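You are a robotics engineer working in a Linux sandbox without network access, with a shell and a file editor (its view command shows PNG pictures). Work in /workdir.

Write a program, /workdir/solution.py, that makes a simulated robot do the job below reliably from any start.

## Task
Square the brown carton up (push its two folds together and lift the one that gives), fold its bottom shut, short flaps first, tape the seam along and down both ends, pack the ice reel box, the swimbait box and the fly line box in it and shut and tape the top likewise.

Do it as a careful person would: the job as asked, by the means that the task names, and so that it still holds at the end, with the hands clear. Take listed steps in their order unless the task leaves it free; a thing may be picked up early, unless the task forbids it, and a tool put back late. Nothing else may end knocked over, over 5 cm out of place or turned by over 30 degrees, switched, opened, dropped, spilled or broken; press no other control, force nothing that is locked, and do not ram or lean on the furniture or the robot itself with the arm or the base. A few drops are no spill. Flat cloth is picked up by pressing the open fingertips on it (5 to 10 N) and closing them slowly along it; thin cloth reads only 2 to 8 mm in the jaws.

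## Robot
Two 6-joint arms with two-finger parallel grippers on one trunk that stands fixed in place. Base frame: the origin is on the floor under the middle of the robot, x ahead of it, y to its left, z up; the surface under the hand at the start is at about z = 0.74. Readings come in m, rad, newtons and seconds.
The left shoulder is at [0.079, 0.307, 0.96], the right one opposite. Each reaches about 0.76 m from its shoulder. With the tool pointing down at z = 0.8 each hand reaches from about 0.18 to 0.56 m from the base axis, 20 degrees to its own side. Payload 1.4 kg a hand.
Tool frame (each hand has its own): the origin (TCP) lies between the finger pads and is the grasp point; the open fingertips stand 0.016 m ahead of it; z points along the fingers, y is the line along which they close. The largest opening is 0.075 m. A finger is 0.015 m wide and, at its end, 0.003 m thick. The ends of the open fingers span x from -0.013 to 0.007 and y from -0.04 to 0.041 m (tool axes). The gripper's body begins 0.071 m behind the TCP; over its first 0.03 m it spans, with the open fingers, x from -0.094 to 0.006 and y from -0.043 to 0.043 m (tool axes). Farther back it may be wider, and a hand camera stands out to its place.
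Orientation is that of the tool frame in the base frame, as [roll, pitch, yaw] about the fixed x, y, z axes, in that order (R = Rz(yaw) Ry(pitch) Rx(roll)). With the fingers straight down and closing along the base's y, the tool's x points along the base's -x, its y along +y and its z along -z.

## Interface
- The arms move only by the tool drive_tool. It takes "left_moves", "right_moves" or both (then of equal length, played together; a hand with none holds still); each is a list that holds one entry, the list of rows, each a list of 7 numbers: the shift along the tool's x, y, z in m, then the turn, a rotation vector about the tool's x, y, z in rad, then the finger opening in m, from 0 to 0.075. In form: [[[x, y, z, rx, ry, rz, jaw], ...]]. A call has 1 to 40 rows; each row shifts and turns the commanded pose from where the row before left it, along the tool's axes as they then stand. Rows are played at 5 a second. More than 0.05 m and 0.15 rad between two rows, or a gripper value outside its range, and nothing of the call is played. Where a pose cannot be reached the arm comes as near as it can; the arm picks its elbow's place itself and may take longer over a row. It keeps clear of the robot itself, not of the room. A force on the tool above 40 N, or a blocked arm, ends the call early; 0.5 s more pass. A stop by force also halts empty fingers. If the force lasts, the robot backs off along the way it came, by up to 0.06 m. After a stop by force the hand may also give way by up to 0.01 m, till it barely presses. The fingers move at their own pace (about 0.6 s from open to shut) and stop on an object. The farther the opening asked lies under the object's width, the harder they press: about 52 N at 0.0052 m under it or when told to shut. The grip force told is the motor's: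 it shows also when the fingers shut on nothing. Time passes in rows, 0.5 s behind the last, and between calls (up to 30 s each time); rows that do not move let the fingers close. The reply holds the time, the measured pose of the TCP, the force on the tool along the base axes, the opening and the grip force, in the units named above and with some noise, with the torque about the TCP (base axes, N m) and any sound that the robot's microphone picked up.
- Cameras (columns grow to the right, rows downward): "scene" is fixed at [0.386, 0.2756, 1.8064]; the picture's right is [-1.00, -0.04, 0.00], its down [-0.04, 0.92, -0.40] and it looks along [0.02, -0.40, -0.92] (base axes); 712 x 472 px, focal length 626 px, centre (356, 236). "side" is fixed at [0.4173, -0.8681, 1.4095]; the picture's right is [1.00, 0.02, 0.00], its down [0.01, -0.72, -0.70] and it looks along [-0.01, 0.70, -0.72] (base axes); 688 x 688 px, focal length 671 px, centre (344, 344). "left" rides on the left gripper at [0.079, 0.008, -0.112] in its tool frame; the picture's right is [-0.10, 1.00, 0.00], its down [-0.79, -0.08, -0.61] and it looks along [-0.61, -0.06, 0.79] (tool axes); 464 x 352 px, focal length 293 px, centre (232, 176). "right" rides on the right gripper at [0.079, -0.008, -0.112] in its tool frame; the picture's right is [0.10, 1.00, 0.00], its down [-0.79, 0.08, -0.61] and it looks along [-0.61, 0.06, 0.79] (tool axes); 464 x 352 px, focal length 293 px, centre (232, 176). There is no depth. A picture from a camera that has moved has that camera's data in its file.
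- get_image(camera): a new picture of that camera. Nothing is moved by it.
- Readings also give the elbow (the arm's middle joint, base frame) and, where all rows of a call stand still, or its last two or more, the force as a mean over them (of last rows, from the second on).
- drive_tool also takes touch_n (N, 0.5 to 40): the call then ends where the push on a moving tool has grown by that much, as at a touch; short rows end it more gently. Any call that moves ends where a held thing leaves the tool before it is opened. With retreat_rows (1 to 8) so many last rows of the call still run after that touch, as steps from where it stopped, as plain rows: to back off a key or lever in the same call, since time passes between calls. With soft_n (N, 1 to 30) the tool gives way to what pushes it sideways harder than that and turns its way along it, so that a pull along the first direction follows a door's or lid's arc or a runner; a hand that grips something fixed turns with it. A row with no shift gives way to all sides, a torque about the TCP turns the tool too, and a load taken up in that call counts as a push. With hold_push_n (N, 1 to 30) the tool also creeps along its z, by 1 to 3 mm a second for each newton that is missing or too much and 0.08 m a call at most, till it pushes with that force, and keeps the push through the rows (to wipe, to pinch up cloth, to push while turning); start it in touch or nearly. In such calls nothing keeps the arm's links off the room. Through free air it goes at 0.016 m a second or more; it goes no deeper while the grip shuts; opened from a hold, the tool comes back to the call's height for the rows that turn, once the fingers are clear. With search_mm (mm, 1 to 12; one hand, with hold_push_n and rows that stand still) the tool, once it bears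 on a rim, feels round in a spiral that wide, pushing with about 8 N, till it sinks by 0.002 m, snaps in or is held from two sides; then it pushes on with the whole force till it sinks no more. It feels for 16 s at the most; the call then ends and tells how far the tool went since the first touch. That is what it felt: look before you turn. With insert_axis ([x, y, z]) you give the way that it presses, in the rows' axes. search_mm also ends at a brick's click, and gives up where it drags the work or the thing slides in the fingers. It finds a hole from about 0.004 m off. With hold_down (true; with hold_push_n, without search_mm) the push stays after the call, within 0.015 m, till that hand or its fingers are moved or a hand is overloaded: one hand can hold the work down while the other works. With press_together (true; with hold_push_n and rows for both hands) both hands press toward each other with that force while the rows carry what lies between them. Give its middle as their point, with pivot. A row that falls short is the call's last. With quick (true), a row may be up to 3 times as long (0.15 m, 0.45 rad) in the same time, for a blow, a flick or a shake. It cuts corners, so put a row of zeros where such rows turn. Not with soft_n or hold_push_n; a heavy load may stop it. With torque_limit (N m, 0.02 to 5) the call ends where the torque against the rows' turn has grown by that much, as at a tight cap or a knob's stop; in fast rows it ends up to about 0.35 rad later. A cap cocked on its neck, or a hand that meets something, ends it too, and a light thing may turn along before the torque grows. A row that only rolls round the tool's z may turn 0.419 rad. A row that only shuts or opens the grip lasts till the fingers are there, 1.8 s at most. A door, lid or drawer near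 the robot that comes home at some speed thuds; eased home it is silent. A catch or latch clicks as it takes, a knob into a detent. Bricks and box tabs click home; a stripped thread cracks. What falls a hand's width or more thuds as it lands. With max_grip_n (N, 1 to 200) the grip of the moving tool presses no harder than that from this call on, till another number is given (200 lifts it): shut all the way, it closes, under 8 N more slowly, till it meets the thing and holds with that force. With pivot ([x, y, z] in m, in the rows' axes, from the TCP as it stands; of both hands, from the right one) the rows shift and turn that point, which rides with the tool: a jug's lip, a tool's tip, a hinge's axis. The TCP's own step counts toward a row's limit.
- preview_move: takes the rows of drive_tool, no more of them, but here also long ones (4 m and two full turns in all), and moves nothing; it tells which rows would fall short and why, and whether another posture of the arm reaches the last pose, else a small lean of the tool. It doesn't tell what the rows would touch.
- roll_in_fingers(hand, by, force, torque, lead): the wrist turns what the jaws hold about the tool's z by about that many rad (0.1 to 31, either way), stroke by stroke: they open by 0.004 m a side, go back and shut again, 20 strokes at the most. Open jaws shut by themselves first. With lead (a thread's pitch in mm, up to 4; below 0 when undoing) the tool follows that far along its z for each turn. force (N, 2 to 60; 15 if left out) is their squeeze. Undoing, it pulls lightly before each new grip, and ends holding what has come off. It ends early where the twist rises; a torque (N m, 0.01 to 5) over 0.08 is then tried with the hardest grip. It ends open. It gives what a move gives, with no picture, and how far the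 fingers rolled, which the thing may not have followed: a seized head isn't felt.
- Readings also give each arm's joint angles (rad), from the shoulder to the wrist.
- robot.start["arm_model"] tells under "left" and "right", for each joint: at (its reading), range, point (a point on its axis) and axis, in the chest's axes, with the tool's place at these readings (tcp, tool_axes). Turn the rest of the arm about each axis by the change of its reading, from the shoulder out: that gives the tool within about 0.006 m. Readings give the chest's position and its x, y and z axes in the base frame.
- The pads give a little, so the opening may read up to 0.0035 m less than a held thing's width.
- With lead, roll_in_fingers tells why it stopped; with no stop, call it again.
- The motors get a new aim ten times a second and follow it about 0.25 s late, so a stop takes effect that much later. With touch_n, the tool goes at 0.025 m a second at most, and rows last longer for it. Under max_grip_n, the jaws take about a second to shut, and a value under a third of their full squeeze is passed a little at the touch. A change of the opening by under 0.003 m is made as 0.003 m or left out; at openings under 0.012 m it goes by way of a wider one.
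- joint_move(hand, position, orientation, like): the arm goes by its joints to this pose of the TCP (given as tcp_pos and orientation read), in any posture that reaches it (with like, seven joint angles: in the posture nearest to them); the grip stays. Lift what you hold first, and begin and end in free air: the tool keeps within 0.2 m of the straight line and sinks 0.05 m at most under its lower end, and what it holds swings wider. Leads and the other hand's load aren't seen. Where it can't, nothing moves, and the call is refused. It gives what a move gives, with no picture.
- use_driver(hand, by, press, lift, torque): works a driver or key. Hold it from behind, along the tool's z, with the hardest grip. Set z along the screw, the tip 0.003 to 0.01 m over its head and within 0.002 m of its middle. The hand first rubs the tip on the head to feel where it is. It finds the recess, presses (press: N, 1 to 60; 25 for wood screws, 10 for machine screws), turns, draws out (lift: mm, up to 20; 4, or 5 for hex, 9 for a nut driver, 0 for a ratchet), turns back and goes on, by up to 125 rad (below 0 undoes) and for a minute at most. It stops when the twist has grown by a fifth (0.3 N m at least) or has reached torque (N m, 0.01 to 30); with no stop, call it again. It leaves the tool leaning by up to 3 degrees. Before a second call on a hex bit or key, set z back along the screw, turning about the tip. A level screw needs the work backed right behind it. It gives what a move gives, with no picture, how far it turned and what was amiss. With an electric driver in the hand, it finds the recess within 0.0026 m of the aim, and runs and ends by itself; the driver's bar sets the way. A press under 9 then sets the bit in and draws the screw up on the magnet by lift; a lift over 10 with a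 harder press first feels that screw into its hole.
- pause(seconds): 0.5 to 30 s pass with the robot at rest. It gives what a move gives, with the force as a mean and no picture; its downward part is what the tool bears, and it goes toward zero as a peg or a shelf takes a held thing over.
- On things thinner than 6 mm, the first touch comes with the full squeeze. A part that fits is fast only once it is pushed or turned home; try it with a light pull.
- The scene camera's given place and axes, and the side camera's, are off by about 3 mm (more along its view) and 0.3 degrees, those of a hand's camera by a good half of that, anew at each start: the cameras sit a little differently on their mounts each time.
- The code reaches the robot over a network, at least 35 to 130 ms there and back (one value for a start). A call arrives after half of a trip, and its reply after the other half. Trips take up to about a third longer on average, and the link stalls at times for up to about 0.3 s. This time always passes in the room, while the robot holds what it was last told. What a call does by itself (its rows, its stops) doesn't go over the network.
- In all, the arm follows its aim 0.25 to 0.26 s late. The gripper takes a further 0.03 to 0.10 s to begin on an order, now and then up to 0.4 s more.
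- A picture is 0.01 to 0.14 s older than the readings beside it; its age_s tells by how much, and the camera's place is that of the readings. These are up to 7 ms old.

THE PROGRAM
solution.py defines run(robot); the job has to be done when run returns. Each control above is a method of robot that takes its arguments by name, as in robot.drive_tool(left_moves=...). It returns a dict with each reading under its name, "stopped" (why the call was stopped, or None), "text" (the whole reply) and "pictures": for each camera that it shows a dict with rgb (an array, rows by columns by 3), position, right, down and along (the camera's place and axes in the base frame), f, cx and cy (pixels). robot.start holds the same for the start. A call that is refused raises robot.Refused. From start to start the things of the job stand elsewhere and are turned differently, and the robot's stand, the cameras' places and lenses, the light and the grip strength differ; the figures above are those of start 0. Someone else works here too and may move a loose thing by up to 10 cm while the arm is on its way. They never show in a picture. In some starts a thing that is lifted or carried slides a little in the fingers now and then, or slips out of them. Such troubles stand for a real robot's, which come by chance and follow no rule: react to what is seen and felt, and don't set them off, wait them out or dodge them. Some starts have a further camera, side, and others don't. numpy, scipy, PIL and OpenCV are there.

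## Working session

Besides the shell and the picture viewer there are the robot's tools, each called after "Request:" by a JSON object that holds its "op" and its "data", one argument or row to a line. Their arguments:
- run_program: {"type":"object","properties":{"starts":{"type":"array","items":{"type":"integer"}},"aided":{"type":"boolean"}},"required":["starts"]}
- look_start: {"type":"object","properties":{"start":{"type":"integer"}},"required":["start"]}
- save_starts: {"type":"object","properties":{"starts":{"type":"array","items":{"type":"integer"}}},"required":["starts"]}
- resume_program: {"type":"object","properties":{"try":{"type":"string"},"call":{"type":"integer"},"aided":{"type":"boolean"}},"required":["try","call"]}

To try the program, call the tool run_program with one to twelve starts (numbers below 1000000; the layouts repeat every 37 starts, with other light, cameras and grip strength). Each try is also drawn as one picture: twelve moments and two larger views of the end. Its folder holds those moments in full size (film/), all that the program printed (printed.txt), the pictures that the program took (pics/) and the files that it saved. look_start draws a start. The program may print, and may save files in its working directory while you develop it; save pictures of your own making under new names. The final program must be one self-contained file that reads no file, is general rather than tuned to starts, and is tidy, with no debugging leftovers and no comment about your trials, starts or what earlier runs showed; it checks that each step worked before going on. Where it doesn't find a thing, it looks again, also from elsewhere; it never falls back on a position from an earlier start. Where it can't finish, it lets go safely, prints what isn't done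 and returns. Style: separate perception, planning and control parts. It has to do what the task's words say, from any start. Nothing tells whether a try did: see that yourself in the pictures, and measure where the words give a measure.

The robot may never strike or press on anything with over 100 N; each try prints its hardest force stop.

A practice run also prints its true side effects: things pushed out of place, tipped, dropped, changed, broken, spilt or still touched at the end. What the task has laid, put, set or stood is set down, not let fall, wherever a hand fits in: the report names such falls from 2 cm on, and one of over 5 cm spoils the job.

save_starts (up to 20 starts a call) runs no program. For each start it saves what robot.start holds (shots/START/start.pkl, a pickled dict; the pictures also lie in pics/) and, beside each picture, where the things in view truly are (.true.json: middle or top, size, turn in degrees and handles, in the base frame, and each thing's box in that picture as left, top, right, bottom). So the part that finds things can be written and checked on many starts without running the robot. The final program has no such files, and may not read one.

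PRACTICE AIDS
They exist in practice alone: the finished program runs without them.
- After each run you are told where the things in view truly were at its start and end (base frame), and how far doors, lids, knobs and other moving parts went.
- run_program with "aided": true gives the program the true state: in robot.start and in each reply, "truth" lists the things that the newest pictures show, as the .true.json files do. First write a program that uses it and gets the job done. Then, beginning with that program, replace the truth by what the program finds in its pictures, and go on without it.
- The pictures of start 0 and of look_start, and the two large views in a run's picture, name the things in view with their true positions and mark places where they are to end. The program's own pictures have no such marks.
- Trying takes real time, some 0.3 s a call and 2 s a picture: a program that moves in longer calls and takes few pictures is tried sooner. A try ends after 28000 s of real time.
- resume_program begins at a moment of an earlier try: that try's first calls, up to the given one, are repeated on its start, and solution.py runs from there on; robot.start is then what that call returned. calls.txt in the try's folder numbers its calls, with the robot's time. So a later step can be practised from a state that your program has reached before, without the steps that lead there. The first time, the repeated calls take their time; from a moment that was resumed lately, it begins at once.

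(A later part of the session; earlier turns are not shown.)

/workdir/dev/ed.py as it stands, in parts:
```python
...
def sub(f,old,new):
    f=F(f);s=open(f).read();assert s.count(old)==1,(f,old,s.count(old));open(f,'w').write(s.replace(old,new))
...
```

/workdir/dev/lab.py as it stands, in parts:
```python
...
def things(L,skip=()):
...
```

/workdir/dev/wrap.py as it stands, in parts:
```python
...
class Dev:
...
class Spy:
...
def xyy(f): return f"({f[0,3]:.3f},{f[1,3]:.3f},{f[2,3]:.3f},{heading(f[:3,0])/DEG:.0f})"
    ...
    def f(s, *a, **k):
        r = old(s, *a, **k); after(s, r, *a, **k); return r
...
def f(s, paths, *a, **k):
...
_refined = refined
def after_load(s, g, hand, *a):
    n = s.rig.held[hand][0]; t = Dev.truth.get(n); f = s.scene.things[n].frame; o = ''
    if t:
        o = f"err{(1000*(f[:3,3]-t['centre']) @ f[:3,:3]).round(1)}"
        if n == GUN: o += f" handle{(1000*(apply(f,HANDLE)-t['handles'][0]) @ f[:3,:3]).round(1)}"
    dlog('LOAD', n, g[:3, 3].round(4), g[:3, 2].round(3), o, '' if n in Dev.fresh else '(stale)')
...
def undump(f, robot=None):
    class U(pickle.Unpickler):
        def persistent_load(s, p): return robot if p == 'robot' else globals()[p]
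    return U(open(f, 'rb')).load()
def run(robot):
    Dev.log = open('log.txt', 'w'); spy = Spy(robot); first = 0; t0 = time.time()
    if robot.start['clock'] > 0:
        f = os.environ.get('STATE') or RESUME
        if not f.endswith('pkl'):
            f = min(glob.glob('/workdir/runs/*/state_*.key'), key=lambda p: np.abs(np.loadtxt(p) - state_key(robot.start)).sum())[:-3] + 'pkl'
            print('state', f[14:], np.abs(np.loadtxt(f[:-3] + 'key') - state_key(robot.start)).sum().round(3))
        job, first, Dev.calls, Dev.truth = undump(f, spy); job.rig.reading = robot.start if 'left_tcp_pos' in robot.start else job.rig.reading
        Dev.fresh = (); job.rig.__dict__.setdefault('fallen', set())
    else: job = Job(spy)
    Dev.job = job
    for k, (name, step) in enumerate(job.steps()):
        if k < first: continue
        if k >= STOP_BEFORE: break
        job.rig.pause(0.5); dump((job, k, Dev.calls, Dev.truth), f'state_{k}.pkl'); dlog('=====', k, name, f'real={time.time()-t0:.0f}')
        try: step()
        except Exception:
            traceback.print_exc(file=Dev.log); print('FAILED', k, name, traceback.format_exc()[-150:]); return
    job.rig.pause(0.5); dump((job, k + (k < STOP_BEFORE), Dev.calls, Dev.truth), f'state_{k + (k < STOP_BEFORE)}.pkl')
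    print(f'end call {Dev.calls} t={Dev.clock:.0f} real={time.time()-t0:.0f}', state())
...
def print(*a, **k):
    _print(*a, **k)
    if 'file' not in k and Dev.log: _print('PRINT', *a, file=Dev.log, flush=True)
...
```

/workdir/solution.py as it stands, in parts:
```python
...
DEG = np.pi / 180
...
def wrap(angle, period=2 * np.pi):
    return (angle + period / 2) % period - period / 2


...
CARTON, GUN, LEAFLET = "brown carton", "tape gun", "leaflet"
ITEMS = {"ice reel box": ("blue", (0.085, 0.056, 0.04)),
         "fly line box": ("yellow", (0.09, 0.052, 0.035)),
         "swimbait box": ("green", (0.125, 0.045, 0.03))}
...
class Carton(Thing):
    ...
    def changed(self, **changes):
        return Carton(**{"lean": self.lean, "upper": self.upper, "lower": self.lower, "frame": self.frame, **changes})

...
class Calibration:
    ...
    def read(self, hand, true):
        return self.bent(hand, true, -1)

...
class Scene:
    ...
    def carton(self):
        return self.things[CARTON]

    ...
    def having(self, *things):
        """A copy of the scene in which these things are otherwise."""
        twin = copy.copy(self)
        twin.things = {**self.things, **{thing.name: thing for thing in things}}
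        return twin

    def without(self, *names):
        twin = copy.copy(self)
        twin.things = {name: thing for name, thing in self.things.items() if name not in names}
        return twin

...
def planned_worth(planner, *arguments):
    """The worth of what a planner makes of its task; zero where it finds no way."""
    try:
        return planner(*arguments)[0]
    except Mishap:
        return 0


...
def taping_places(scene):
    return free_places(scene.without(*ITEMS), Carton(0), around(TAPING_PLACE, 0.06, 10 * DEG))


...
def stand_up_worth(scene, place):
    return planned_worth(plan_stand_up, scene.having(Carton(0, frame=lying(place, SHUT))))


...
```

```bash
cd /workdir; cat src/43_plan_flat.py src/44_plan_flaps.py src/45_plan_carry.py src/49_plan_places.py
```

```text
# ----------------------------------------------------------------------------------------------
# Planning: sliding the flat carton and squaring it up. A place is the middle of the wall that it lies on
# ----------------------------------------------------------------------------------------------

FOLD, SHORT_WALL = INSIDE[0] / 2, INSIDE[1]
FLAT_MIDDLE, FLAT_SIZE = pose((SHORT_WALL / 2, 0, 0.006)), (0.372, 0.255, 0.012)
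PAD_EDGE = vec(-0.003, -OPEN / 2, 0.016)
TABLE_FRICTION = 0.38
NOTCH, OVERBENT = 0.008, 139 * DEG


def flat_room(scene, places):
    """How far a flat carton at these places is from other things, and its walls from the table's edge."""
    rim = Block(FLAT_MIDDLE, FLAT_SIZE).rim(0, 0.03)
    points = apply(places, rim[rim[:, 2] > 0.006])
    room = clearance(with_radii(points, np.zeros(points.shape[-2])), scene.blocks(CARTON))
    walls = apply(places, np.column_stack(grid((-FOLD, FOLD + SHORT_WALL), (-0.02, 0.02), [0])))
    return room, scene.inland(walls).min(axis=-1)


def lowest_tip(axes):
    return TIP - np.clip(5 * axes[..., 2, :], -1, 1) * (0.008, 0.002, 0)


def pressed_along(hand, axes, spots, push):
    """A stroke in which the fingertips come down on something, slide it through these spots and let go."""
    pulls = TABLE_FRICTION * push * unit(np.gradient(spots, axis=0) + 1e-9) - push * Z
    spots = np.vstack([spots[0] + 0.03 * Z, spots[0], spots[0], spots, spots[-1], spots[-1], spots[-1] + 0.03 * Z])
    forces = np.vstack([np.zeros((2, 3)), -push * Z, pulls, -push * Z, np.zeros((2, 3))])
    return Stroke(hand, placed(lowest_tip(axes), axes, spots), forces)


def plan_slide(scene, goal):
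    """Strokes in which both hands press on top of the carton and slide it toward a pose; and how far it gets."""
    carton, axes, plans = scene.carton, attitudes(range(0, 46, 15), 30), []
    axes, hull, flat = axes[np.abs(axes[:, 2, 0]) < 0.45], carton.hull(), carton.is_flat()
    height = 0.009 if flat else hull.corners()[:, 2].max() - TABLE
    for share, order in itertools.product((1, 0.6, 0.35), (HANDS, HANDS[::-1])):
        way = between(carton.frame, goal, np.linspace(0, share, 9))
        pick, inset = grid(np.arange(len(axes)), vec(0, 0.2))
        trailing = -0.15 * height * unit(way[-1, :3, 3] - way[0, :3, 3] + 1e-9) @ way[0, :3, :3] * (0, 1, 1)
        spots, tools, scores = {}, {}, {}
        for hand, end in zip(order, (-1, 1)):
            spots[hand] = apply(way, end * (0.8 - inset[:, None]) * hull.half[0] * X + trailing)
            spots[hand][..., 2] = TABLE + height
            tools[hand] = placed(TIP, axes[pick], spots[hand][::4])
            scores[hand] = worth(hand, np.concatenate([tools[hand], shifted(tools[hand][::2], 0.03 * Z)]), 0,
                                 scene.blocks(CARTON)) - inset / 5
            palms = arm_balls(hand, shifted(tools[hand][0], -height * Z), 0)[:, PALM.start:]
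            scores[hand] = np.minimum(scores[hand], PER_METRE * clearance(palms, [TABLE_BLOCK]) - 0.08)
        try:
            chosen, score = best_pair(tools, scores, dict.fromkeys(HANDS, 0), "slide the carton")
        except Mishap:
            continue
        strokes = [pressed_along(hand, axes[pick[chosen[hand]]], spots[hand][:, chosen[hand]], 9 if flat else 5)
                   for hand in HANDS]
        plans.append((min(score, 0.2) + 0.15 * share, strokes, way[-1]))
        if score > 0.15:
            break
    if not plans:
        raise Mishap("the arms find no way to slide the carton")
    return max(plans, key=lambda plan: plan[0])[1:]


class Squaring:
    """The left hand props one fold; a pad of the open right hand pushes the other fold and swings it up and over."""

    def __init__(self, place, opened):
        self.place, self.opened = place, opened
        self.levels = dict.fromkeys(HANDS, 0.0)

    def prop(self, back, height):
        axes = tool_axes(swung(-Z, X, 35 * DEG), -Y)
        return self.place @ placed(TIP, axes, vec(-FOLD - back, 0, self.levels["left"] + height))

    def pad(self, angle, out, up, tilt=20):
        """The pad's edge at an offset from the fold, as that stands with the walls opened by this angle."""
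        spot = FOLD * X + SHORT_WALL * swung(X, Z, angle) + vec(out, 0, self.levels["right"] + up)
        return self.place @ placed(PAD_EDGE, tool_axes(swung(-Z, -X, tilt * DEG), -Y), spot)

    def beside(self, height):
        """Both hands a little outside the folds of the flat carton."""
        return {"left": self.prop(0.02, height), "right": self.pad(0, 0.018, height)}

    def lift(self):
        """Both hands' strokes, from beside the folds till the walls stand upright."""
        angles = vec(0, 0, 0, 6, 10, 15, 22, 30, 40, 50, 60, 70, 80, 90) * DEG
        angles = np.maximum(angles, self.opened)
        squeeze = np.interp(angles / DEG, (6, 10, 15, 22, 30, 50), (26, 14, 6, 4, 2, 0))
        squeeze *= np.append((0, 0.15), np.ones(len(angles) - 2))
        pads = np.array([self.pad(angle, -0.006, NOTCH - SHORT_WALL * np.sin(FLAT)) for angle in angles])
        props = [self.prop(0.02, 0.001), self.prop(0.004, 0.001)] + [self.prop(0.004, 0)] * (len(pads) + 1)
        pads = np.concatenate([[self.pad(angles[0], 0.018, NOTCH - SHORT_WALL * np.sin(FLAT))] * 3, pads])
        squeeze = np.append(np.zeros(3), squeeze)[:, None]
        down = 8 * (np.arange(len(pads)) > 1)[:, None] * Z
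        toward = unit(apply(self.place, -FOLD * X) - apply(pads, PAD_EDGE))
        return [Stroke("left", props, 0.85 * squeeze * self.place[:3, 0] - down),
                Stroke("right", pads, squeeze * toward, PAD_EDGE)]

    def steady(self):
        """The right hand takes the upper corner between its fingers."""
        return self.pad(88 * DEG, -0.002, BOARD - 0.024)

    def overbend(self):
        """The creases spring back, so the corner is taken far beyond upright."""
        return [self.pad(angle, -0.002, BOARD - 0.012, 8) for angle in np.linspace(93 * DEG, OVERBENT, 8)]

    def release(self):
        back = [self.pad(angle * DEG, -0.002, BOARD - 0.009, 8) for angle in (135, 120, 105, 95, 85, 75)]
        return back + [self.pad(75 * DEG, 0.01, 0.04, 8)]

    def worth(self, blocks):
        """The worth of squaring at each of a stack of places."""
        left = [self.prop(0.02, 0.004), self.prop(0.06, 0.12)]
        right = [self.pad(0, 0.018, 0.004), self.pad(SHUT, 0, 0), self.pad(OVERBENT, 0, 0, 8)]
        return worth("right", right, OPEN, blocks, score=worth("left", left, 0, blocks))


# ----------------------------------------------------------------------------------------------
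# Planning: folding flaps. The carton is light and slides, so flaps are pressed from above or pinched
# ----------------------------------------------------------------------------------------------

TIP_HEEL, TIP_TOE, SLANT = vec(-0.013, 0, 0.016), vec(0.007, 0, 0.016), vec(-0.034, 0, -0.015)
PINCH_OPENING, STRADDLE = 0.03, 0.06
CREASE_MOMENT, SQUEEZE = 1.9, 5
BENDS, SPRINGS_TO, FOLDED = vec(108, 108, 83, 83) * DEG, 0.58, 48 * DEG


def both_fingers(opening):
    finger = FINGER_BALLS + (0, opening / 2, 0, 0)
    return np.vstack([finger, finger * (1, -1, 1, 1)])


def pinches(carton, flaps=range(4)):
    """Tool poses in the carton's frame that pinch an upper flap, poses clear of it to come from, and their worth."""
    turn, camera, along, depth, rising = grid(np.arange(-70, 71, 10) * DEG, vec(-1, 1), np.linspace(-1, 1, 7),
                                              vec(0, 0.012), vec(0, 1))
    axes = tool_axes(swung(-X, Y, turn), camera[:, None] * swung(Y, X, turn))
    fingers = both_fingers(PINCH_OPENING)
    alone, grips, hovers, scores = at(carton, pose()), [], [], []
    for index in flaps:
        board = carton.solids[3 * index + 1]
        spots = depth[:, None] * X + along[:, None] * (board.half[1] - 0.022) * Y
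        back = unit(1.5 * rising[:, None] * X - axes[:, :, 2])
        ways = board.frame @ placed(TIP, axes, spots + np.arange(0, 0.101, 0.01)[:, None, None] * back)
        clear = clearance(moved_balls(ways, fingers), [alone.hull()]) > 0.012
        room = np.minimum(clearance(moved_balls(ways[:6], fingers), alone.without_flap(index)).min(axis=0),
                          clearance(moved_balls(ways[0], PALM_BALLS), alone.blocks()))
        grips.append(ways[0])
        hovers.append(ways[clear.argmax(axis=0), np.arange(len(axes))])
        scores.append(clear[-1] * np.minimum(PER_METRE * room + 0.05, AMPLE) - 0.03 * np.abs(along) - 2 * depth)
    grips, hovers, scores = map(np.concatenate, (grips, hovers, scores))
    return grips[scores > 0.1], hovers[scores > 0.1], scores[scores > 0.1]


def flatness(angle):
    """From 0 for an upright flap to 1 for one that is flat enough to be pressed from above."""
    return np.clip(angle / (50 * DEG), 0, 1)


def on_flap(side, angle, axes, along, hooked):
    """The pose that sets the shut fingertips on a flap's face or, hooked, their slanted back on its free edge."""
    out, face = swung(Z, -side, angle), swung(side, Z, angle)
    nearer = -np.sign(axes[..., 1] @ (face + Z))[..., None] * Y
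    point = np.where(hooked[..., None], SLANT + 0.010 * nearer + 0.4 * flatness(angle) * (TIP_HEEL - SLANT), TIP)
    spot = crease(side) + np.where(hooked, FLAP, FLAP - 0.024)[..., None] * out + along[..., None] * cross(Z, side)
    sunk = np.max([dot(point - corner - 0.003 * nearer, face @ axes) for corner in (TIP_HEEL, TIP_TOE)], axis=0)
    return placed(point, axes, spot + (BOARD / 2 + np.maximum(sunk, 0))[..., None] * face)


class Clasp:
    """A hand's way to a hold on the carton, its opening on that way, and to what it then shuts, how hard."""

    def __init__(self, hand, tools, astride=False):
        self.hand, self.tools = hand, np.asarray(tools)
        self.opening, self.shut, self.force = (STRADDLE, 0.026, 15) if astride else (PINCH_OPENING, 0, 200)


def plan_straddle(scene, index):
    """A way down astride an end wall, with one finger outside it and the other on its folded flap."""
    carton, side = scene.carton, SIDES[index]
    seat, across = carton.seat(index), cross(Z, side)
    tilt, camera, along = grid(np.arange(-45, 46, 3) * DEG, vec(-1, 1), np.arange(-0.03, 0.031, 0.01))
    axes = tool_axes(swung(-Z, across, tilt), camera[:, None] * across)
    spots = crease(side) - 0.015 * side + along[:, None] * across
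    over, high, low = (seat @ placed(TIP, axes, spots + height * Z) for height in (0.095, 0.05, -0.037))
    beside = [block for k in LONGS for block in carton.blocks()[3 * k:3 * k + 2]] + scene.blocks(CARTON)
    ways, scores = [], []
    for hand in HANDS:
        outward = cross(unit((seat[:3, 3] - ARM_BASE[hand]) * (1, 1, 0)), Z)
        ways.append(np.array([placed(TIP, rot(18 * DEG * outward) @ over[:, :3, :3], apply(over, TIP)), high, low]))
        scores.append(worth(hand, ways[-1], STRADDLE, beside) - np.abs(along))
    hand, k = best(np.array(scores), "crease a short flap")
    return Clasp(HANDS[hand], ways[hand][:, k], astride=True)


def backings(scene, index, hand):
    """Candidate ways that set the shut fingertips on the middle of a wall, just under its flap; and their worth."""
    carton, side, axes = scene.carton, SIDES[index], attitudes(range(20, 91, 10), 20)
    axes = axes[-axes[:, :, 2] @ side > 0.35]
    tools = shifted(on_flap(side, 0, axes, np.zeros(len(axes)), np.zeros(len(axes), bool)), -0.068 * Z)
    ways = carton.seat(index) @ np.array([shifted(tools, 0.03 * side), tools])
    body = clearance(arm_balls(hand, ways[1], 0)[:, FINGERS.stop:], [carton.hull()])
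    return ways, worth(hand, ways, 0, scene.blocks(CARTON) + [TABLE_BLOCK], score=PER_METRE * body)


def folding_forces(outward, length, angles, tools, hooked):
    """The forces that bend a crease of this length, square to the finger's slant or to the flap, whichever touch."""
    slant = tools[:, :3, :3] @ (SLANT - TIP_HEEL)
    slope = np.arctan2(slant[:, 2], -slant @ outward) if hooked else SHUT
    on_edge = np.clip((SHUT - angles - slope) / (15 * DEG) + 0.5, 0, 1) * hooked
    lean = np.minimum(slope, SHUT - angles)
    lever = (FLAP - 0.024 * (1 - on_edge)) * np.sin(lean + angles)
    return -(CREASE_MOMENT * length * (1 + 0.25 * angles) / lever)[:, None] * swung(Z, outward, lean)


class Fold:
    """One hand pushes a flap over while the other backs the wall opposite. Both come from and leave to free poses."""

    def __init__(self, strokes, comes, leaves):
        self.strokes, self.comes, self.leaves = strokes, comes, leaves


def fold_with(scene, index, hand):
    carton, side, holder = scene.carton, SIDES[index], OTHER[hand]
    seat, axes = carton.seat(index), attitudes(range(10, 81, 10), 20)
    back = axes @ (SLANT - TIP_HEEL)
    hooks, pushes = (back[:, 2] > 0.014) & (-back @ side > 0.02), (-axes[:, :, 2] @ side > 0.3) & (index in SHORTS)
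    pick, along, rise = grid(np.flatnonzero(hooks | pushes), vec(-0.14, 0, 0.14) * span(side), vec(0, 30) * DEG)

    def way(angles, k=slice(None)):
        turns = [rot(rise[k][..., None] * np.clip(angle / DEG - 40, 0, 50) / 50 * cross(side, Z)) for angle in angles]
        return seat @ np.array([on_flap(side, angle, turn @ axes[pick[k]], along[k], ~pushes[pick[k]])
                                for angle, turn in zip(angles, turns)])

    def clear_of(angle, k=slice(None)):
        outward = 0.03 * seat[:3, :3] @ side + 0.06 * np.sin(angle) * Z
        return shifted(way([angle], k)[0], np.where(pushes[pick[k], None], outward, 0.04 * Z))

    first, last = carton.upper[index], BENDS[index]
    angles = np.linspace(first, last, 5)
    folding = np.concatenate([[clear_of(first), clear_of(SPRINGS_TO * last)], way(angles)])
    others = [block for block in carton.without_flap(index) if block.frame[2, 3] > seat[2, 3] - 0.01]
    score = worth(hand, folding, 0, scene.blocks(CARTON) + others, slack=0.002)
    for tool, angle in zip(folding[2:], angles):
        body = arm_balls(hand, tool[score > 0], 0)[:, PALM.start:]
        score[score > 0] = np.minimum(score[score > 0], PER_METRE * clearance(body, moved(seat, [flap(side, angle)])))
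    backing, hold = backings(scene, index ^ 1, holder)
    picks, score = best_pair({hand: folding, holder: backing[[0, 0] + [1] * len(angles)]},
                             {hand: score - np.abs(along) / 2 - rise / 50, holder: hold},
                             dict.fromkeys(HANDS, 0), "fold a flap", count=70)
    angles = np.append(first, np.linspace(first, last, 13))
    tools = way(angles, picks[hand])
    forces = folding_forces(seat[:3, :3] @ side, span(side), angles, tools, not pushes[pick[picks[hand]]])
    forces[0] = 0
    (comes, leaves), (hover, back) = folding[:2, picks[hand]], backing[:, picks[holder]]
    return Fold([Stroke(hand, tools, forces, worth=score),
                 Stroke(holder, [back] * len(angles), -forces * (1, 1, 0))],
                {hand: comes, holder: hover}, {hand: leaves, holder: hover})


def plan_fold(scene, index):
    return best_plan(functools.partial(fold_with, scene, index), HANDS, lambda fold: fold.strokes[0].worth)


# ----------------------------------------------------------------------------------------------
# Planning: moving and turning the squared carton
# ----------------------------------------------------------------------------------------------

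def carry_way(thing, goal, lift):
    """Poses from where a thing is to a goal, a little over the table all the way. It rolls about a level axis."""
    shares, tipping = np.linspace(0, 1, 9), cross(goal[2, :3], thing.frame[2, :3])
    roll = unit(tipping + 1e-9) * np.arccos(np.clip(goal[2, :3] @ thing.frame[2, :3], -1, 1))
    way = between(thing.frame, goal @ pose(axes=rot(-roll)), shares) @ pose(axes=rot(shares[:, None] * roll))
    return shifted(thing.resting(way), lift * Z)


def way_room(scene, carton, way):
    """How far the carton stays from other things and from the robot's body."""
    hull = at(carton, pose()).hull()
    points = apply(way, hull.rim(0, 0.04)).reshape(-1, 3)
    return clearance(with_radii(points, np.zeros(len(points))), scene.blocks(CARTON) + TRUNK)


def plan_pinch(scene, goals, lift):
    """A hand, its grip on an upper flap, where it comes from, and the carton's way to one of the goals.

    The first goals are preferred.
    """
    carton = scene.carton
    all_grips, all_hovers, fits = pinches(carton)
    blocks, plans = scene.blocks(CARTON) + [TABLE_BLOCK], []
    for hand in HANDS:
        first = worth(hand, carton.frame @ np.array([all_hovers, all_grips]), PINCH_OPENING, blocks, score=fits)
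        keep = np.argsort(-first)[:min(np.sum(first > LEAST), 400)]
        grips, hovers = all_grips[keep], all_hovers[keep]
        for rank, goal in enumerate(goals if len(keep) else ()):
            way = carry_way(carton, goal, lift)
            room = way_room(scene, carton, way) - min(way_room(scene, carton, way[:1]) - 0.01, 0)
            frames = np.concatenate([carton.frame[None], way[::2], goal[None]])
            tools = np.concatenate([[carton.frame @ hovers], way[::2, None] @ grips, [goal @ hovers]])
            score = worth(hand, tools[1:], 0.01, blocks, score=np.minimum(first[keep], PER_METRE * room))
            for frame, moment in zip(frames, tools):
                good = score > 0
                links = arm_balls(hand, moment[good], 0)[:, LINKS]
                score[good] = np.minimum(score[good], PER_METRE * clearance(links, [at(carton, frame).hull()]) - 0.1)
            k = score.argmax()
            plans.append((score[k] - 0.002 * rank, hand, grips[k], hovers[k], np.concatenate([way, goal[None]])))
    return plans[best(vec(0, *[plan[0] for plan in plans]), "move the carton") - 1]


class Pads:
    """Candidate poses that set a pad of the open hand on a wall, so near its edge that the other finger is beyond it.

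    The carton hangs between two pads as from a stiff hinge. They take it by the corner that stays uppermost
    in a roll, and turn with it only till it would tip by itself.
    """

    SHARES = np.clip(np.arange(-1, 10) / 8, 0, 1)

    def __init__(self, scene, hand, side, up):
        carton = scene.carton
        round_about, tilt, finger = grid(np.arange(0, 360, 10) * DEG, np.arange(25, 51, 5) * DEG, vec(-1, 1))
        inward = swung(cross(Z, side), Z, round_about)
        along, closing = swung(inward, -side, tilt), finger[:, None] * swung(-side, -inward, tilt)
        spot = side * OUTSIDE / 2 + np.clip(np.round(carton.frame[2, :3] + up), 0.021 - OUTSIDE / 2, (0, 0.0575, 0.068))
        slips = np.interp(self.SHARES, (0, 0.1, 0.65, 1), (0, 0.1, 0.1, 0.45)) * SHUT
        self.hand, self.side, self.blocks = hand, side, scene.blocks(CARTON) + [TABLE_BLOCK]
        self.points = PAD_EDGE * np.where(finger[:, None] > 0, 1, (1, -1, 1))
        grips = placed(self.points, tool_axes(along, cross(closing, along)), spot)
        self.grips = np.array([turned(grips, slip * cross(carton.frame[2, :3], up), spot) for slip in slips])
        self.besides = shifted(self.grips[[0, -1]], 0.012 * side)
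        self.hovers = self.besides @ pose(-0.03 * Z)
        fits = clearance(moved_balls(self.besides, both_fingers(OPEN)), [at(carton, pose()).hull()]).min(axis=0) > 0.007
        self.score = worth(hand, [carton.frame @ self.hovers[0]], OPEN, self.blocks + [carton.hull()], score=AMPLE * fits)

    def tools(self, way):
        """The candidates' poses as they come to the wall, carry the carton along a way and leave."""
        coming, leaving = ([way[end] @ poses[end] for poses in (self.hovers, self.besides, self.grips)] for end in (0, -1))
        return np.array([*coming, *way[:, None] @ self.grips, *leaving[::-1]])

    def worths(self, way):
        tools = [*(way[:, None] @ shifted(self.grips, -0.012 * self.side))[1::2], way[-1] @ self.hovers[1]]
        return worth(self.hand, tools, OPEN, self.blocks, score=self.score)

    def stroke(self, way, index):
        forces = np.pad(-SQUEEZE * way[:, :3, :3] @ self.side, ((3, 3), (0, 0)))
        return Stroke(self.hand, self.tools(way)[:, index], forces, self.points[index])


def plan_squeeze(scene, goals):
    """The worth, the strokes and the goal of a roll of the carton between both hands, which hold its end walls."""
    carton = scene.carton
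    pair = {hand: Pads(scene, hand, X * SIDE[hand] * np.sign(carton.frame[1, 0]), goals[0][2, :3]) for hand in HANDS}

    def carry(rank):
        way = np.concatenate([carton.frame[None], carry_way(carton, goals[rank], 0.008), goals[rank][None]])
        room = PER_METRE * way_room(scene, carton, way[2:])
        picks, score = best_pair({hand: pads.tools(way)[4:13:4] for hand, pads in pair.items()},
                                 {hand: np.minimum(pads.worths(way), room) for hand, pads in pair.items()},
                                 dict.fromkeys(HANDS, OPEN), "take the carton between them", count=20)
        return score - 0.002 * rank, [pair[hand].stroke(way, picks[hand]) for hand in HANDS], goals[rank]

    return best_plan(carry, range(len(goals)), lambda plan: plan[0])


# ----------------------------------------------------------------------------------------------
# Planning: the places on the table at which both arms can do each part of the work
# ----------------------------------------------------------------------------------------------

SQUARING_PLACE = upright(vec(0.41, -0.06, TABLE), -105 * DEG)
TAPING_PLACE = upright(vec(0.425, -0.19, TABLE), -45 * DEG)
ROLLING_PLACES = upright(vec((0.35, -0.04, TABLE), (0.335, -0.03, TABLE), (0.43, 0.02, TABLE)), vec(-80, -82, -90) * DEG)
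PACKING_PLACE = upright(vec(0.325, 0.055, TABLE), -52 * DEG)


def around(place, shift, turn):
    """Places near one, the nearest first."""
    steps = np.linspace(-1, 1, 9)
    x, y, yaw = grid(shift * steps, shift * steps, turn * steps[::2])
    order = np.argsort(np.hypot(x, y) + 0.15 * np.abs(yaw), kind="stable")
    return shifted(place @ upright(vec(0, 0, 0), yaw), np.column_stack([x, y, 0 * x]))[order]


def free_places(scene, carton, places, attitude=np.eye(3), room=0.025):
    """The carton's poses at those places where it has the table under it and keeps clear of other things."""
    frames = carton.resting(places @ pose(axes=attitude))
    rim = apply(frames, at(carton, pose()).hull().rim(0, 0.03))
    free = clearance(with_radii(rim, np.zeros(rim.shape[1])), scene.blocks(CARTON) + TRUNK) > room
    return frames[free & (scene.inland(rim).min(axis=1) > -0.015)]


def either_way(frames):
    """Each pose and its half turn about the vertical."""
    return np.array([frame @ upright(vec(0, 0, 0), turn) for frame in frames for turn in (0, np.pi)])


def taping_places(scene):
    return free_places(scene.without(*ITEMS), Carton(0), around(TAPING_PLACE, 0.06, 10 * DEG))


def packing_places(scene):
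    return free_places(scene, Carton(0, lower=[SHUT] * 4), around(PACKING_PLACE, 0.08, 30 * DEG), room=0.012)


def plan_stand_up(scene):
    """The pinch that stands a lying carton on its far end, at the taping place if it can."""
    places = taping_places(scene)
    nearby = free_places(scene, Carton(0), around(shifted(TAPING_PLACE, (-0.04, 0.05, 0)), 0.04, 40 * DEG))
    goals = either_way(np.concatenate([places[:1], places[3:20:8], nearby[::40]]))
    return plan_pinch(scene, [scene.carton.resting(goal) for goal in goals], 0.02)


def rolling_places(scene, rolled=0):
    """Poses for a carton that is rolled toward the robot, a quarter turn at a time, till its open end is up."""
    carton = scene.carton
    quarter = int(carton.frame[2, 2] > -0.7) + rolled
    return free_places(scene, carton, around(ROLLING_PLACES[quarter], 0.04, 10 * DEG),
                       rot((2 + quarter) * SHUT * X), room=0.012)


def squaring_worths(scene, places):
    """How good these places are for squaring the carton: in reach, on the table and clear of the other things."""
    room, support = flat_room(scene, places)
    return np.min([Squaring(places, FLAT).worth(scene.blocks(CARTON)), 20 * room, 10 * support + 0.1], axis=0)


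def stand_up_worth(scene, place):
    return planned_worth(plan_stand_up, scene.having(Carton(0, frame=lying(place, SHUT))))


def plan_squaring_place(scene):
    """Where to square the carton, so that it is also handy for standing it up; and the worth of that place."""
    places = around(SQUARING_PLACE, 0.06, 8 * DEG)
    score = squaring_worths(scene, places)
    distance, angle = gap(places, SQUARING_PLACE)
    plans = []
    for index in np.argsort(distance + 0.15 * angle - np.minimum(score, 0.22))[:12]:
        plans.append((places[index], min(score[index], stand_up_worth(scene, places[index]) + 0.02)))
        if plans[-1][1] > 0.2:
            break
    return max(plans, key=lambda plan: plan[1])
```

```bash
cd /workdir; cat dev/log.sh dev/at.sh dev/mk.sh dev/ed.py dev/plan.py; W=200 dev/log.sh 074_start1 2; W=200 dev/log.sh 074_start1 3;  W=200 dev/log.sh 074_start1 4
```

```text
#!/bin/bash
# log.sh RUN [from-step] [pattern] : the log without travels and fits
f=$(ls -d /workdir/runs/$1*)/log.txt
grep -vE '>travel|   fit |LOC (tape|ice|fly|swim)' $f | awk -v k="===== ${2:-}" 'index($0,k)||k=="===== "{p=1} p' | grep -E "${3:-.}" | sed -E 's/ +/ /g; s/\[ /[/g; s/ \]/]/g; s/([0-9])\.( |\])/\1\2/g; s/brown carton/C/; s/0\.([0-9]{3})/.\1/g; s/-0( |\])/0\1/g'"; s/'//g" | cut -c1-${W:-230}
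#!/bin/bash
# at.sh RUN STEP : the call at which to resume
d=$(ls -d /workdir/runs/$1*); python3 - "$d" "$2" <<'E'
import sys
d,k=sys.argv[1:]; t=1000*float(open(f'{d}/state_{k}.key').readline())
L=[l.split() for l in open(d+'/calls.txt')]; L=[l for l in L if len(l)>3 and l[3]=='pause']
print(d.split('/')[-1],k,min(L,key=lambda l:abs(float(l[1])-t)))
E
#!/bin/bash
# mk.sh [KEY=value ...] : development build.  RESUME=runs/x/state_k.pkl STOP=n NO_SIDE=1 KEEP=1 EXTRA=file
cd /workdir; RESUME=; STOP=99; NO_SIDE=0; KEEP=0; EXTRA=; SPLIT=; for a in "$@"; do eval "$a"; done
{ cat src/*.py; echo "RESUME='/workdir/$RESUME';STOP_BEFORE=$STOP;NO_SIDE=$NO_SIDE;KEEP_VIEWS=$KEEP;SPLIT='$SPLIT'"; cat dev/wrap.py $EXTRA; } > solution.py; python3 -c "import ast;ast.parse(open('solution.py').read())"
import os;os.chdir('/workdir')
import glob
def F(f): return glob.glob('src/'+f+'*')[0] if f[0].isdigit() else f
def sub(f,old,new):
    f=F(f);s=open(f).read();assert s.count(old)==1,(f,old,s.count(old));open(f,'w').write(s.replace(old,new))
def cut(f,a,b,new):
    f=F(f);s=open(f).read();assert s.count(a)==1,(f,a,s.count(a));i=s.index(a);j=s.index(b,i+1) if b else len(s);open(f,'w').write(s[:i]+new+s[j:])
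import sys,glob,time,pickle,json
sys.path[:0]=['/workdir/dev']
exec(''.join(open(f).read() for f in sorted(glob.glob('/workdir/src/[1-4]*.py'))))
np.set_printoptions(precision=3,suppress=True,linewidth=200)
from layouts import truth
LEAF=pickle.load(open('/workdir/dev/leaf.pkl','rb'))
def edges(near,left=.38): return np.array([[-1,0,near],[0,1,-left],[1,0,-1.],[0,-1,-.8]])
def xyy(f): return f"({f[0,3]:.3f},{f[1,3]:.3f},{heading(f[:3,0])/DEG:.0f})"
def standing(x,y,psi,top=0,upper=(0,0,0,0)):
    c=Carton(0,vec(*upper)*DEG,[SHUT*top]*4);c.frame=c.resting(upright(vec(x,y,0),psi*DEG));return c
def base(leaf=.56,near=.2):
    s=Scene();s.table=edges(near);s.put(at(leaflet(),upright(vec(leaf,-.15,TABLE),0)));return s
[76 140s] ===== 2 laying the carton straight real=183
[82 147s] LOC C (.407,-.231,.746,-74) [sc, si, le, ri] err[-6.1 3.7 -0.2] +0.1d lean-88.0 up[0 0 0 0] w2 b 0 0 0 0 t 0 0 0 0 @.393,-.163,.742 y-74 t0
[83 155s] slide:2463 | l[.419 .018 .791] e[1 1 -2] 0.3d F[0 -1 0] g0 | r[.351 -.271 .795] e[0 -2 -1] 0.6d F[1 0 -2] g0 w2 b 0 0 0 0 t 0 0 0 0 @.421,-.073,.742 y-106 t0
[87 155s] LOC C (.395,-.142,.746,-106) [sc, si, le, ri] err[-5.1 2.6 -0.2] -0.1d lean-88.0 up[0 0 0 0] w2 b 0 0 0 0 t 0 0 0 0 @.421,-.073,.742 y-106 t0
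[88 157s] pause (0.5,) w2 b 0 0 0 0 t 0 0 0 0 @.421,-.073,.742 y-106 t0
[88 157s] ===== 3 squaring the carton up real=203
[94 163s] LOC C (.394,-.146,.746,-107) [sc, si, le, ri] err[-5.2 -0.9 -0.2] -0.3d lean-88.0 up[0 0 0 0] w2 b 0 0 0 0 t 0 0 0 0 @.421,-.073,.742 y-106 t0
[95 166s] square:2475 | l[.453 .061 0.75] e[0 1 3] 0.2d F[-1 3 5] g0 f0:table-5 | r[.341 -.311 .768] e[-1 0 6] 0.5d F[0 -3 21] g74 f0:table0 w2 b 0 0 0 0 t 0 0 0 0 @.421,-.073,.742 y-106 t0
[97 176s] square:2478 | l[.449 0.05 .747] e[-1 -4 13] 2.7d F[1 5 13] g0 f2:lw-1 f0:table-8 | r[.388 -.151 .921] e[-4 -7 0] 1.4d F[-1 -3 7] g75 f1:bw+1 f1:rw+1 w87 b 0 0 0 0 t 0 0 0 0 @.423,-.068,.743 
[98 178s] square:2479 | r[.394 -.132 0.92] e[5 21 23] 7.8d F[1 1 26] g73 f1:rw+1 w99 b 0 0 0 0 t 0 0 0 0 @.423,-.068,.743 y-106 t1
[99 180s] square:2480 | l[.472 .128 .866] e[0 1 -4] 0.3d F[-3 0 0] g0 w100 b 0 0 0 0 t 1 0 0 0 @.423,-.068,.742 y-106 t0
[100 185s] square:2481 | r[.411 -.051 .867] e[-13 -16 15] 3.7d F[2 -6 29] g75 f0:bw-2 f0:rw-4 w135 b 0 0 0 0 t 1 0 0 0 @.418,-.087,.742 y-106 t0
[101 194s] pause (8,) w135 b 0 0 0 0 t 1 0 0 0 @.418,-.087,.742 y-106 t0
[102 199s] square:2483 | r[.376 -0.19 .945] e[-2 2 -2] 0.6d F[0 0 -1] g75 w84 b 0 0 0 0 t 1 0 0 0 @.416,-.094,.742 y-106 t0
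[110 205s] LOC C (.409,-.100,.819,-106) [le, ri, sc, si] err[-5.5 0.4 0.7] -0.2d lean-5.1 up[0 -1 0 -1] w84 b 0 0 0 0 t 1 0 0 0 @.416,-.094,.742 y-106 t0
[111 206s] pause (0.5,) w84 b 0 0 0 0 t 1 0 0 0 @.416,-.094,.742 y-106 t0
[111 206s] ===== 4 standing the carton bottom up real=263
PRINT trying again: the arms find no way to move the carton
[115 214s] LOC C (.409,-.100,.818,-106) [sc, si] err[-4.9 1.5 -0.1] -0.1d lean-6.3 up[0 0 -1 0] w84 b 0 0 0? 0 t 1? 0 0? 0 @.416,-.094,.742 y-106 t0
[115 214s] find ice reel box 31 62 0.50 2
PRINT trying again: the arms find no way to move the carton
[117 214s] LOC C (.409,-.100,.818,-106) [sc, si] err[-4.9 1.6 -0.1] -0.1d lean-6.4 up[0 0 -1 0] w84 b 0 0 0? 0 t 1? 0 0? 0 @.416,-.094,.742 y-106 t0
[117 214s] find ice reel box 33 62 0.53 2
PRINT trying again: the arms find no way to move the carton
[119 214s] LOC C (.409,-.100,.818,-106) [sc, si] err[-4.9 1.5 -0.1] -0.1d lean-6.3 up[0 0 -1 0] w84 b 0 0 0? 0 t 1? 0 0? 0 @.416,-.094,.742 y-106 t0
[119 214s] find ice reel box 33 62 0.53 2
PRINT trying again: the arms find no way to move the carton
[121 214s] LOC C (.409,-.100,.818,-106) [sc, si] err[-4.9 1.6 -0.1] -0.1d lean-6.3 up[0 0 -1 0] w84 b 0 0 0? 0 t 1? 0 0? 0 @.416,-.094,.742 y-106 t0
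[121 214s] find ice reel box 33 62 0.53 2
Traceback (most recent call last):
 File "solution.py", line 2884, in run
 try: step()
 ~~~~^^
 File "solution.py", line 2490, in stand_up
 self.achieve(lambda: self.scene.carton.stands(), lambda: self.pinch_carry(*plan_stand_up(self.scene)[1:]))
 ~~~~~~~~~~~~^^^^^^^^^^^^^^^^^^^^^^^^^^^^^^^^^^^^^^^^^^^^^^^^^^^^^^^^^^^^^^^^^^^^^^^^^^^^^^^^^^^^^^^^^^^^^^
 File "solution.py", line 2356, in achieve
 raise Stuck("too many attempts have failed")
<run_path>.Stuck: too many attempts have failed
PRINT FAILED 4 standing the carton bottom up ^^^^^^^^
 File "solution.py", line 2356, in achieve
 raise Stuck("too many attempts have failed")
<run_path>.Stuck: too many attempts have failed
[88 157s] ===== 3 squaring the carton up real=203
[94 163s] LOC C (.394,-.146,.746,-107) [sc, si, le, ri] err[-5.2 -0.9 -0.2] -0.3d lean-88.0 up[0 0 0 0] w2 b 0 0 0 0 t 0 0 0 0 @.421,-.073,.742 y-106 t0
[95 166s] square:2475 | l[.453 .061 0.75] e[0 1 3] 0.2d F[-1 3 5] g0 f0:table-5 | r[.341 -.311 .768] e[-1 0 6] 0.5d F[0 -3 21] g74 f0:table0 w2 b 0 0 0 0 t 0 0 0 0 @.421,-.073,.742 y-106 t0
[97 176s] square:2478 | l[.449 0.05 .747] e[-1 -4 13] 2.7d F[1 5 13] g0 f2:lw-1 f0:table-8 | r[.388 -.151 .921] e[-4 -7 0] 1.4d F[-1 -3 7] g75 f1:bw+1 f1:rw+1 w87 b 0 0 0 0 t 0 0 0 0 @.423,-.068,.743 
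[98 178s] square:2479 | r[.394 -.132 0.92] e[5 21 23] 7.8d F[1 1 26] g73 f1:rw+1 w99 b 0 0 0 0 t 0 0 0 0 @.423,-.068,.743 y-106 t1
[99 180s] square:2480 | l[.472 .128 .866] e[0 1 -4] 0.3d F[-3 0 0] g0 w100 b 0 0 0 0 t 1 0 0 0 @.423,-.068,.742 y-106 t0
[100 185s] square:2481 | r[.411 -.051 .867] e[-13 -16 15] 3.7d F[2 -6 29] g75 f0:bw-2 f0:rw-4 w135 b 0 0 0 0 t 1 0 0 0 @.418,-.087,.742 y-106 t0
[101 194s] pause (8,) w135 b 0 0 0 0 t 1 0 0 0 @.418,-.087,.742 y-106 t0
[102 199s] square:2483 | r[.376 -0.19 .945] e[-2 2 -2] 0.6d F[0 0 -1] g75 w84 b 0 0 0 0 t 1 0 0 0 @.416,-.094,.742 y-106 t0
[110 205s] LOC C (.409,-.100,.819,-106) [le, ri, sc, si] err[-5.5 0.4 0.7] -0.2d lean-5.1 up[0 -1 0 -1] w84 b 0 0 0 0 t 1 0 0 0 @.416,-.094,.742 y-106 t0
[111 206s] pause (0.5,) w84 b 0 0 0 0 t 1 0 0 0 @.416,-.094,.742 y-106 t0
[111 206s] ===== 4 standing the carton bottom up real=263
PRINT trying again: the arms find no way to move the carton
[115 214s] LOC C (.409,-.100,.818,-106) [sc, si] err[-4.9 1.5 -0.1] -0.1d lean-6.3 up[0 0 -1 0] w84 b 0 0 0? 0 t 1? 0 0? 0 @.416,-.094,.742 y-106 t0
[115 214s] find ice reel box 31 62 0.50 2
PRINT trying again: the arms find no way to move the carton
[117 214s] LOC C (.409,-.100,.818,-106) [sc, si] err[-4.9 1.6 -0.1] -0.1d lean-6.4 up[0 0 -1 0] w84 b 0 0 0? 0 t 1? 0 0? 0 @.416,-.094,.742 y-106 t0
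[117 214s] find ice reel box 33 62 0.53 2
PRINT trying again: the arms find no way to move the carton
[119 214s] LOC C (.409,-.100,.818,-106) [sc, si] err[-4.9 1.5 -0.1] -0.1d lean-6.3 up[0 0 -1 0] w84 b 0 0 0? 0 t 1? 0 0? 0 @.416,-.094,.742 y-106 t0
[119 214s] find ice reel box 33 62 0.53 2
PRINT trying again: the arms find no way to move the carton
[121 214s] LOC C (.409,-.100,.818,-106) [sc, si] err[-4.9 1.6 -0.1] -0.1d lean-6.3 up[0 0 -1 0] w84 b 0 0 0? 0 t 1? 0 0? 0 @.416,-.094,.742 y-106 t0
[121 214s] find ice reel box 33 62 0.53 2
Traceback (most recent call last):
 File "solution.py", line 2884, in run
 try: step()
 ~~~~^^
 File "solution.py", line 2490, in stand_up
 self.achieve(lambda: self.scene.carton.stands(), lambda: self.pinch_carry(*plan_stand_up(self.scene)[1:]))
 ~~~~~~~~~~~~^^^^^^^^^^^^^^^^^^^^^^^^^^^^^^^^^^^^^^^^^^^^^^^^^^^^^^^^^^^^^^^^^^^^^^^^^^^^^^^^^^^^^^^^^^^^^^
 File "solution.py", line 2356, in achieve
 raise Stuck("too many attempts have failed")
<run_path>.Stuck: too many attempts have failed
PRINT FAILED 4 standing the carton bottom up ^^^^^^^^
 File "solution.py", line 2356, in achieve
 raise Stuck("too many attempts have failed")
<run_path>.Stuck: too many attempts have failed
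[111 206s] ===== 4 standing the carton bottom up real=263
PRINT trying again: the arms find no way to move the carton
[115 214s] LOC C (.409,-.100,.818,-106) [sc, si] err[-4.9 1.5 -0.1] -0.1d lean-6.3 up[0 0 -1 0] w84 b 0 0 0? 0 t 1? 0 0? 0 @.416,-.094,.742 y-106 t0
[115 214s] find ice reel box 31 62 0.50 2
PRINT trying again: the arms find no way to move the carton
[117 214s] LOC C (.409,-.100,.818,-106) [sc, si] err[-4.9 1.6 -0.1] -0.1d lean-6.4 up[0 0 -1 0] w84 b 0 0 0? 0 t 1? 0 0? 0 @.416,-.094,.742 y-106 t0
[117 214s] find ice reel box 33 62 0.53 2
PRINT trying again: the arms find no way to move the carton
[119 214s] LOC C (.409,-.100,.818,-106) [sc, si] err[-4.9 1.5 -0.1] -0.1d lean-6.3 up[0 0 -1 0] w84 b 0 0 0? 0 t 1? 0 0? 0 @.416,-.094,.742 y-106 t0
[119 214s] find ice reel box 33 62 0.53 2
PRINT trying again: the arms find no way to move the carton
[121 214s] LOC C (.409,-.100,.818,-106) [sc, si] err[-4.9 1.6 -0.1] -0.1d lean-6.3 up[0 0 -1 0] w84 b 0 0 0? 0 t 1? 0 0? 0 @.416,-.094,.742 y-106 t0
[121 214s] find ice reel box 33 62 0.53 2
Traceback (most recent call last):
 File "solution.py", line 2884, in run
 try: step()
 ~~~~^^
 File "solution.py", line 2490, in stand_up
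 self.achieve(lambda: self.scene.carton.stands(), lambda: self.pinch_carry(*plan_stand_up(self.scene)[1:]))
 ~~~~~~~~~~~~^^^^^^^^^^^^^^^^^^^^^^^^^^^^^^^^^^^^^^^^^^^^^^^^^^^^^^^^^^^^^^^^^^^^^^^^^^^^^^^^^^^^^^^^^^^^^^
 File "solution.py", line 2356, in achieve
 raise Stuck("too many attempts have failed")
<run_path>.Stuck: too many attempts have failed
PRINT FAILED 4 standing the carton bottom up ^^^^^^^^
 File "solution.py", line 2356, in achieve
 raise Stuck("too many attempts have failed")
<run_path>.Stuck: too many attempts have failed
```

```bash
cd /workdir; python3 - <<'E'
exec(open('dev/ed.py').read())
sub('dev/wrap.py','def after_load(s, g, hand, *a):','def after_load(s, g, hand, *a, **k):')
sub('dev/wrap.py',"traceback.print_exc(file=Dev.log); print('FAILED', k, name, traceback.format_exc()[-150:]); return","tb = traceback.extract_tb(sys.exc_info()[2]); print('FAILED', k, name, repr(sys.exc_info()[1]), '<'.join(f'{f.name}:{f.lineno}' for f in tb[::-1][:6])); return")
sub('dev/log.sh',"grep -vE '>travel|   fit |LOC (tape|ice|fly|swim)'","grep -vE '>travel|   fit |LOC (tape|ice|fly|swim)|pause \\(0.5|^  File|^    [a-z~^]|^Traceback'")
E
dev/mk.sh
cat > /tmp/a.py <<'E'
exec(open('solution.py').read())
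import time
for r in (1,3,4,5,0,2):
    job=undump(f'runs/074_start{r}/state_4.pkl')[0]; sc=job.scene
    print(r, xyy(sc.carton.frame), sc.carton.lean/DEG, 'sq', xyy(job.squaring_place), job.squaring_worth, 'leaf', xyy(sc.things[LEAFLET].frame), sc.table.round(2).tolist())
    print('   ', {n: xyy(t.frame) for n,t in sc.things.items() if n not in (CARTON,LEAFLET)})
    t=time.time()
    print('   ', planned_worth(plan_stand_up, sc), planned_worth(plan_stand_up, sc.without(*ITEMS)), planned_worth(plan_stand_up, sc.without(*ITEMS,GUN)), planned_worth(plan_stand_up, sc.having(sc.carton.changed(lean=0))), stand_up_worth(sc, job.squaring_place), len(taping_places(sc)), xyy(taping_places(sc)[0]), time.time()-t)
E
python3 /tmp/a.py
```

```text
1 (0.409,-0.100,0.819,-106) -5.131866958218901 sq (0.410,-0.060,0.740,-105) 0.02 leaf (0.705,-0.246,0.740,-2) [[-1.0, 0.0, 0.25], [1.0, -0.0, -0.95], [1.0, 0.02, -0.94], [-0.71, -0.71, -0.41], [0.96, -0.27, -1.13], [-0.2, 0.98, -0.36], [-0.71, 0.71, -0.11], [0.0, 1.0, -0.43], [0.09, 1.0, -0.49], [0.71, 0.71, -0.9], [0.32, 0.95, -0.65], [-0.03, -1.0, -0.86], [-0.05, -1.0, -0.85], [0.24, -0.97, -1.06], [0.71, -0.71, -1.26]]
    {'tape gun': '(0.460,-0.548,0.769,11)', 'ice reel box': '(0.315,0.225,0.760,-47)', 'fly line box': '(0.467,0.350,0.757,123)', 'swimbait box': '(0.417,0.249,0.755,131)'}
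    0 0 0 0 0 369 (0.425,-0.190,0.867,-45) 5.895314455032349
3 (0.415,-0.088,0.819,-105) -4.843942369691751 sq (0.410,-0.060,0.740,-105) 0.02 leaf (0.766,-0.141,0.740,-1) [[1.0, -0.0, -0.99], [-1.0, 0.0, 0.3], [-0.71, 0.71, -0.18], [0.0, 1.0, -0.57], [-0.71, -0.71, -0.28], [-0.06, -1.0, -0.69], [0.71, -0.71, -1.22], [-0.0, -1.0, -0.75], [0.71, 0.71, -1.08], [0.16, 0.99, -0.71]]
    {'tape gun': '(0.514,-0.401,0.769,11)', 'ice reel box': '(0.388,0.233,0.760,14)', 'fly line box': '(0.743,0.183,0.757,154)', 'swimbait box': '(0.549,0.288,0.755,26)'}
    0 0 0 0 0 152 (0.425,-0.190,0.867,-45) 5.311266183853149
4 (0.397,-0.077,0.818,-96) 0.9855583944064832 sq (0.380,-0.060,0.740,-105) 0.02 leaf (0.599,-0.254,0.740,18) [[-0.99, -0.15, 0.17], [1.0, 0.02, -0.87], [-1.0, 0.0, 0.19], [-1.0, 0.06, 0.19], [-0.03, 1.0, -0.37], [-0.71, 0.71, -0.11], [0.0, 1.0, -0.39], [0.71, -0.71, -1.26], [-0.71, -0.71, -0.42], [-0.45, -0.89, -0.68], [0.71, 0.71, -0.84], [0.45, 0.89, -0.69], [-0.0, -1.0, -0.93], [0.02, -1.0, -0.94]]
    {'tape gun': '(0.401,-0.602,0.769,12)', 'ice reel box': '(0.288,0.247,0.760,-62)', 'fly line box': '(0.391,0.297,0.757,-5)', 'swimbait box': '(0.442,0.197,0.755,-175)'}
    0 0 0 0 0 168 (0.410,-0.190,0.867,-45) 5.332549810409546
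5 (0.380,-0.057,0.818,-107) -9.108949802459113 sq (0.380,-0.030,0.740,-105) 0.02 leaf (0.637,-0.038,0.740,-1) [[-1.0, 0.0, 0.21], [1.0, -0.01, -0.9], [0.99, -0.12, -0.96], [-0.05, 1.0, -0.57], [0.71, 0.71, -1.0], [0.0, 1.0, -0.59], [0.12, 0.99, -0.68], [-0.35, -0.94, -0.53], [0.71, -0.71, -1.11], [-0.83, 0.55, -0.1], [-0.71, 0.71, -0.22], [1.0, -0.0, -0.9], [0.97, 0.24, -0.96], [-0.98, -0.2, 0.09], [-0.71, -0.71, -0.29], [-0.0, -1.0, -0.72], [0.02, -1.0, -0.73]]
    {'tape gun': '(0.421,-0.395,0.769,11)', 'ice reel box': '(0.409,0.221,0.760,-76)', 'fly line box': '(0.566,0.263,0.757,22)', 'swimbait box': '(0.397,0.356,0.755,152)'}
    0.09638792414025836 0.09638792414025836 0.10309897205946242 0 0 140 (0.425,-0.160,0.867,-45) 6.235242128372192
0 (0.401,-0.093,0.818,-103) -10.712281109288309 sq (0.410,-0.060,0.740,-105) 0.02 leaf (0.632,-0.276,0.740,16) [[-1.0, 0.0, 0.25], [1.0, -0.0, -0.93], [1.0, 0.09, -0.92], [0.0, 1.0, -0.37], [-1.0, -0.09, 0.18], [-0.71, -0.71, -0.44], [-0.02, -1.0, -0.89], [-0.71, 0.71, -0.06], [-1.0, 0.07, 0.23], [0.87, 0.49, -0.88], [0.71, 0.71, -0.82], [0.16, -0.99, -1.01], [0.71, -0.71, -1.25], [0.45, -0.89, -1.18]]
    {'tape gun': '(0.467,-0.596,0.769,10)', 'ice reel box': '(0.647,0.126,0.760,18)', 'fly line box': '(0.313,0.250,0.757,-95)', 'swimbait box': '(0.443,0.225,0.755,145)'}
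    0.0736647787929219 0.0736647787929219 0.0736647787929219 0 0 217 (0.425,-0.190,0.867,-45) 6.394232988357544
2 (0.406,-0.088,0.819,-105) -7.855082949771101 sq (0.410,-0.060,0.740,-105) 0.02 leaf (0.602,-0.219,0.740,-7) [[1.0, -0.03, -0.84], [-1.0, 0.0, 0.16], [0.0, 1.0, -0.43], [-0.71, -0.71, -0.51], [-0.32, 0.95, -0.34], [-0.71, 0.71, -0.16], [1.0, -0.0, -0.85], [0.71, 0.71, -0.89], [0.71, -0.71, -1.17], [0.06, -1.0, -0.91]]
    {'tape gun': '(0.368,-0.544,0.769,11)', 'ice reel box': '(0.392,0.226,0.760,-52)', 'fly line box': '(0.435,0.353,0.757,-12)', 'swimbait box': '(0.291,0.328,0.755,-96)'}
    0.04504020023821734 0.04504020023821734 0.04504020023821734 0 0 220 (0.425,-0.190,0.867,-45) 6.586301326751709
```

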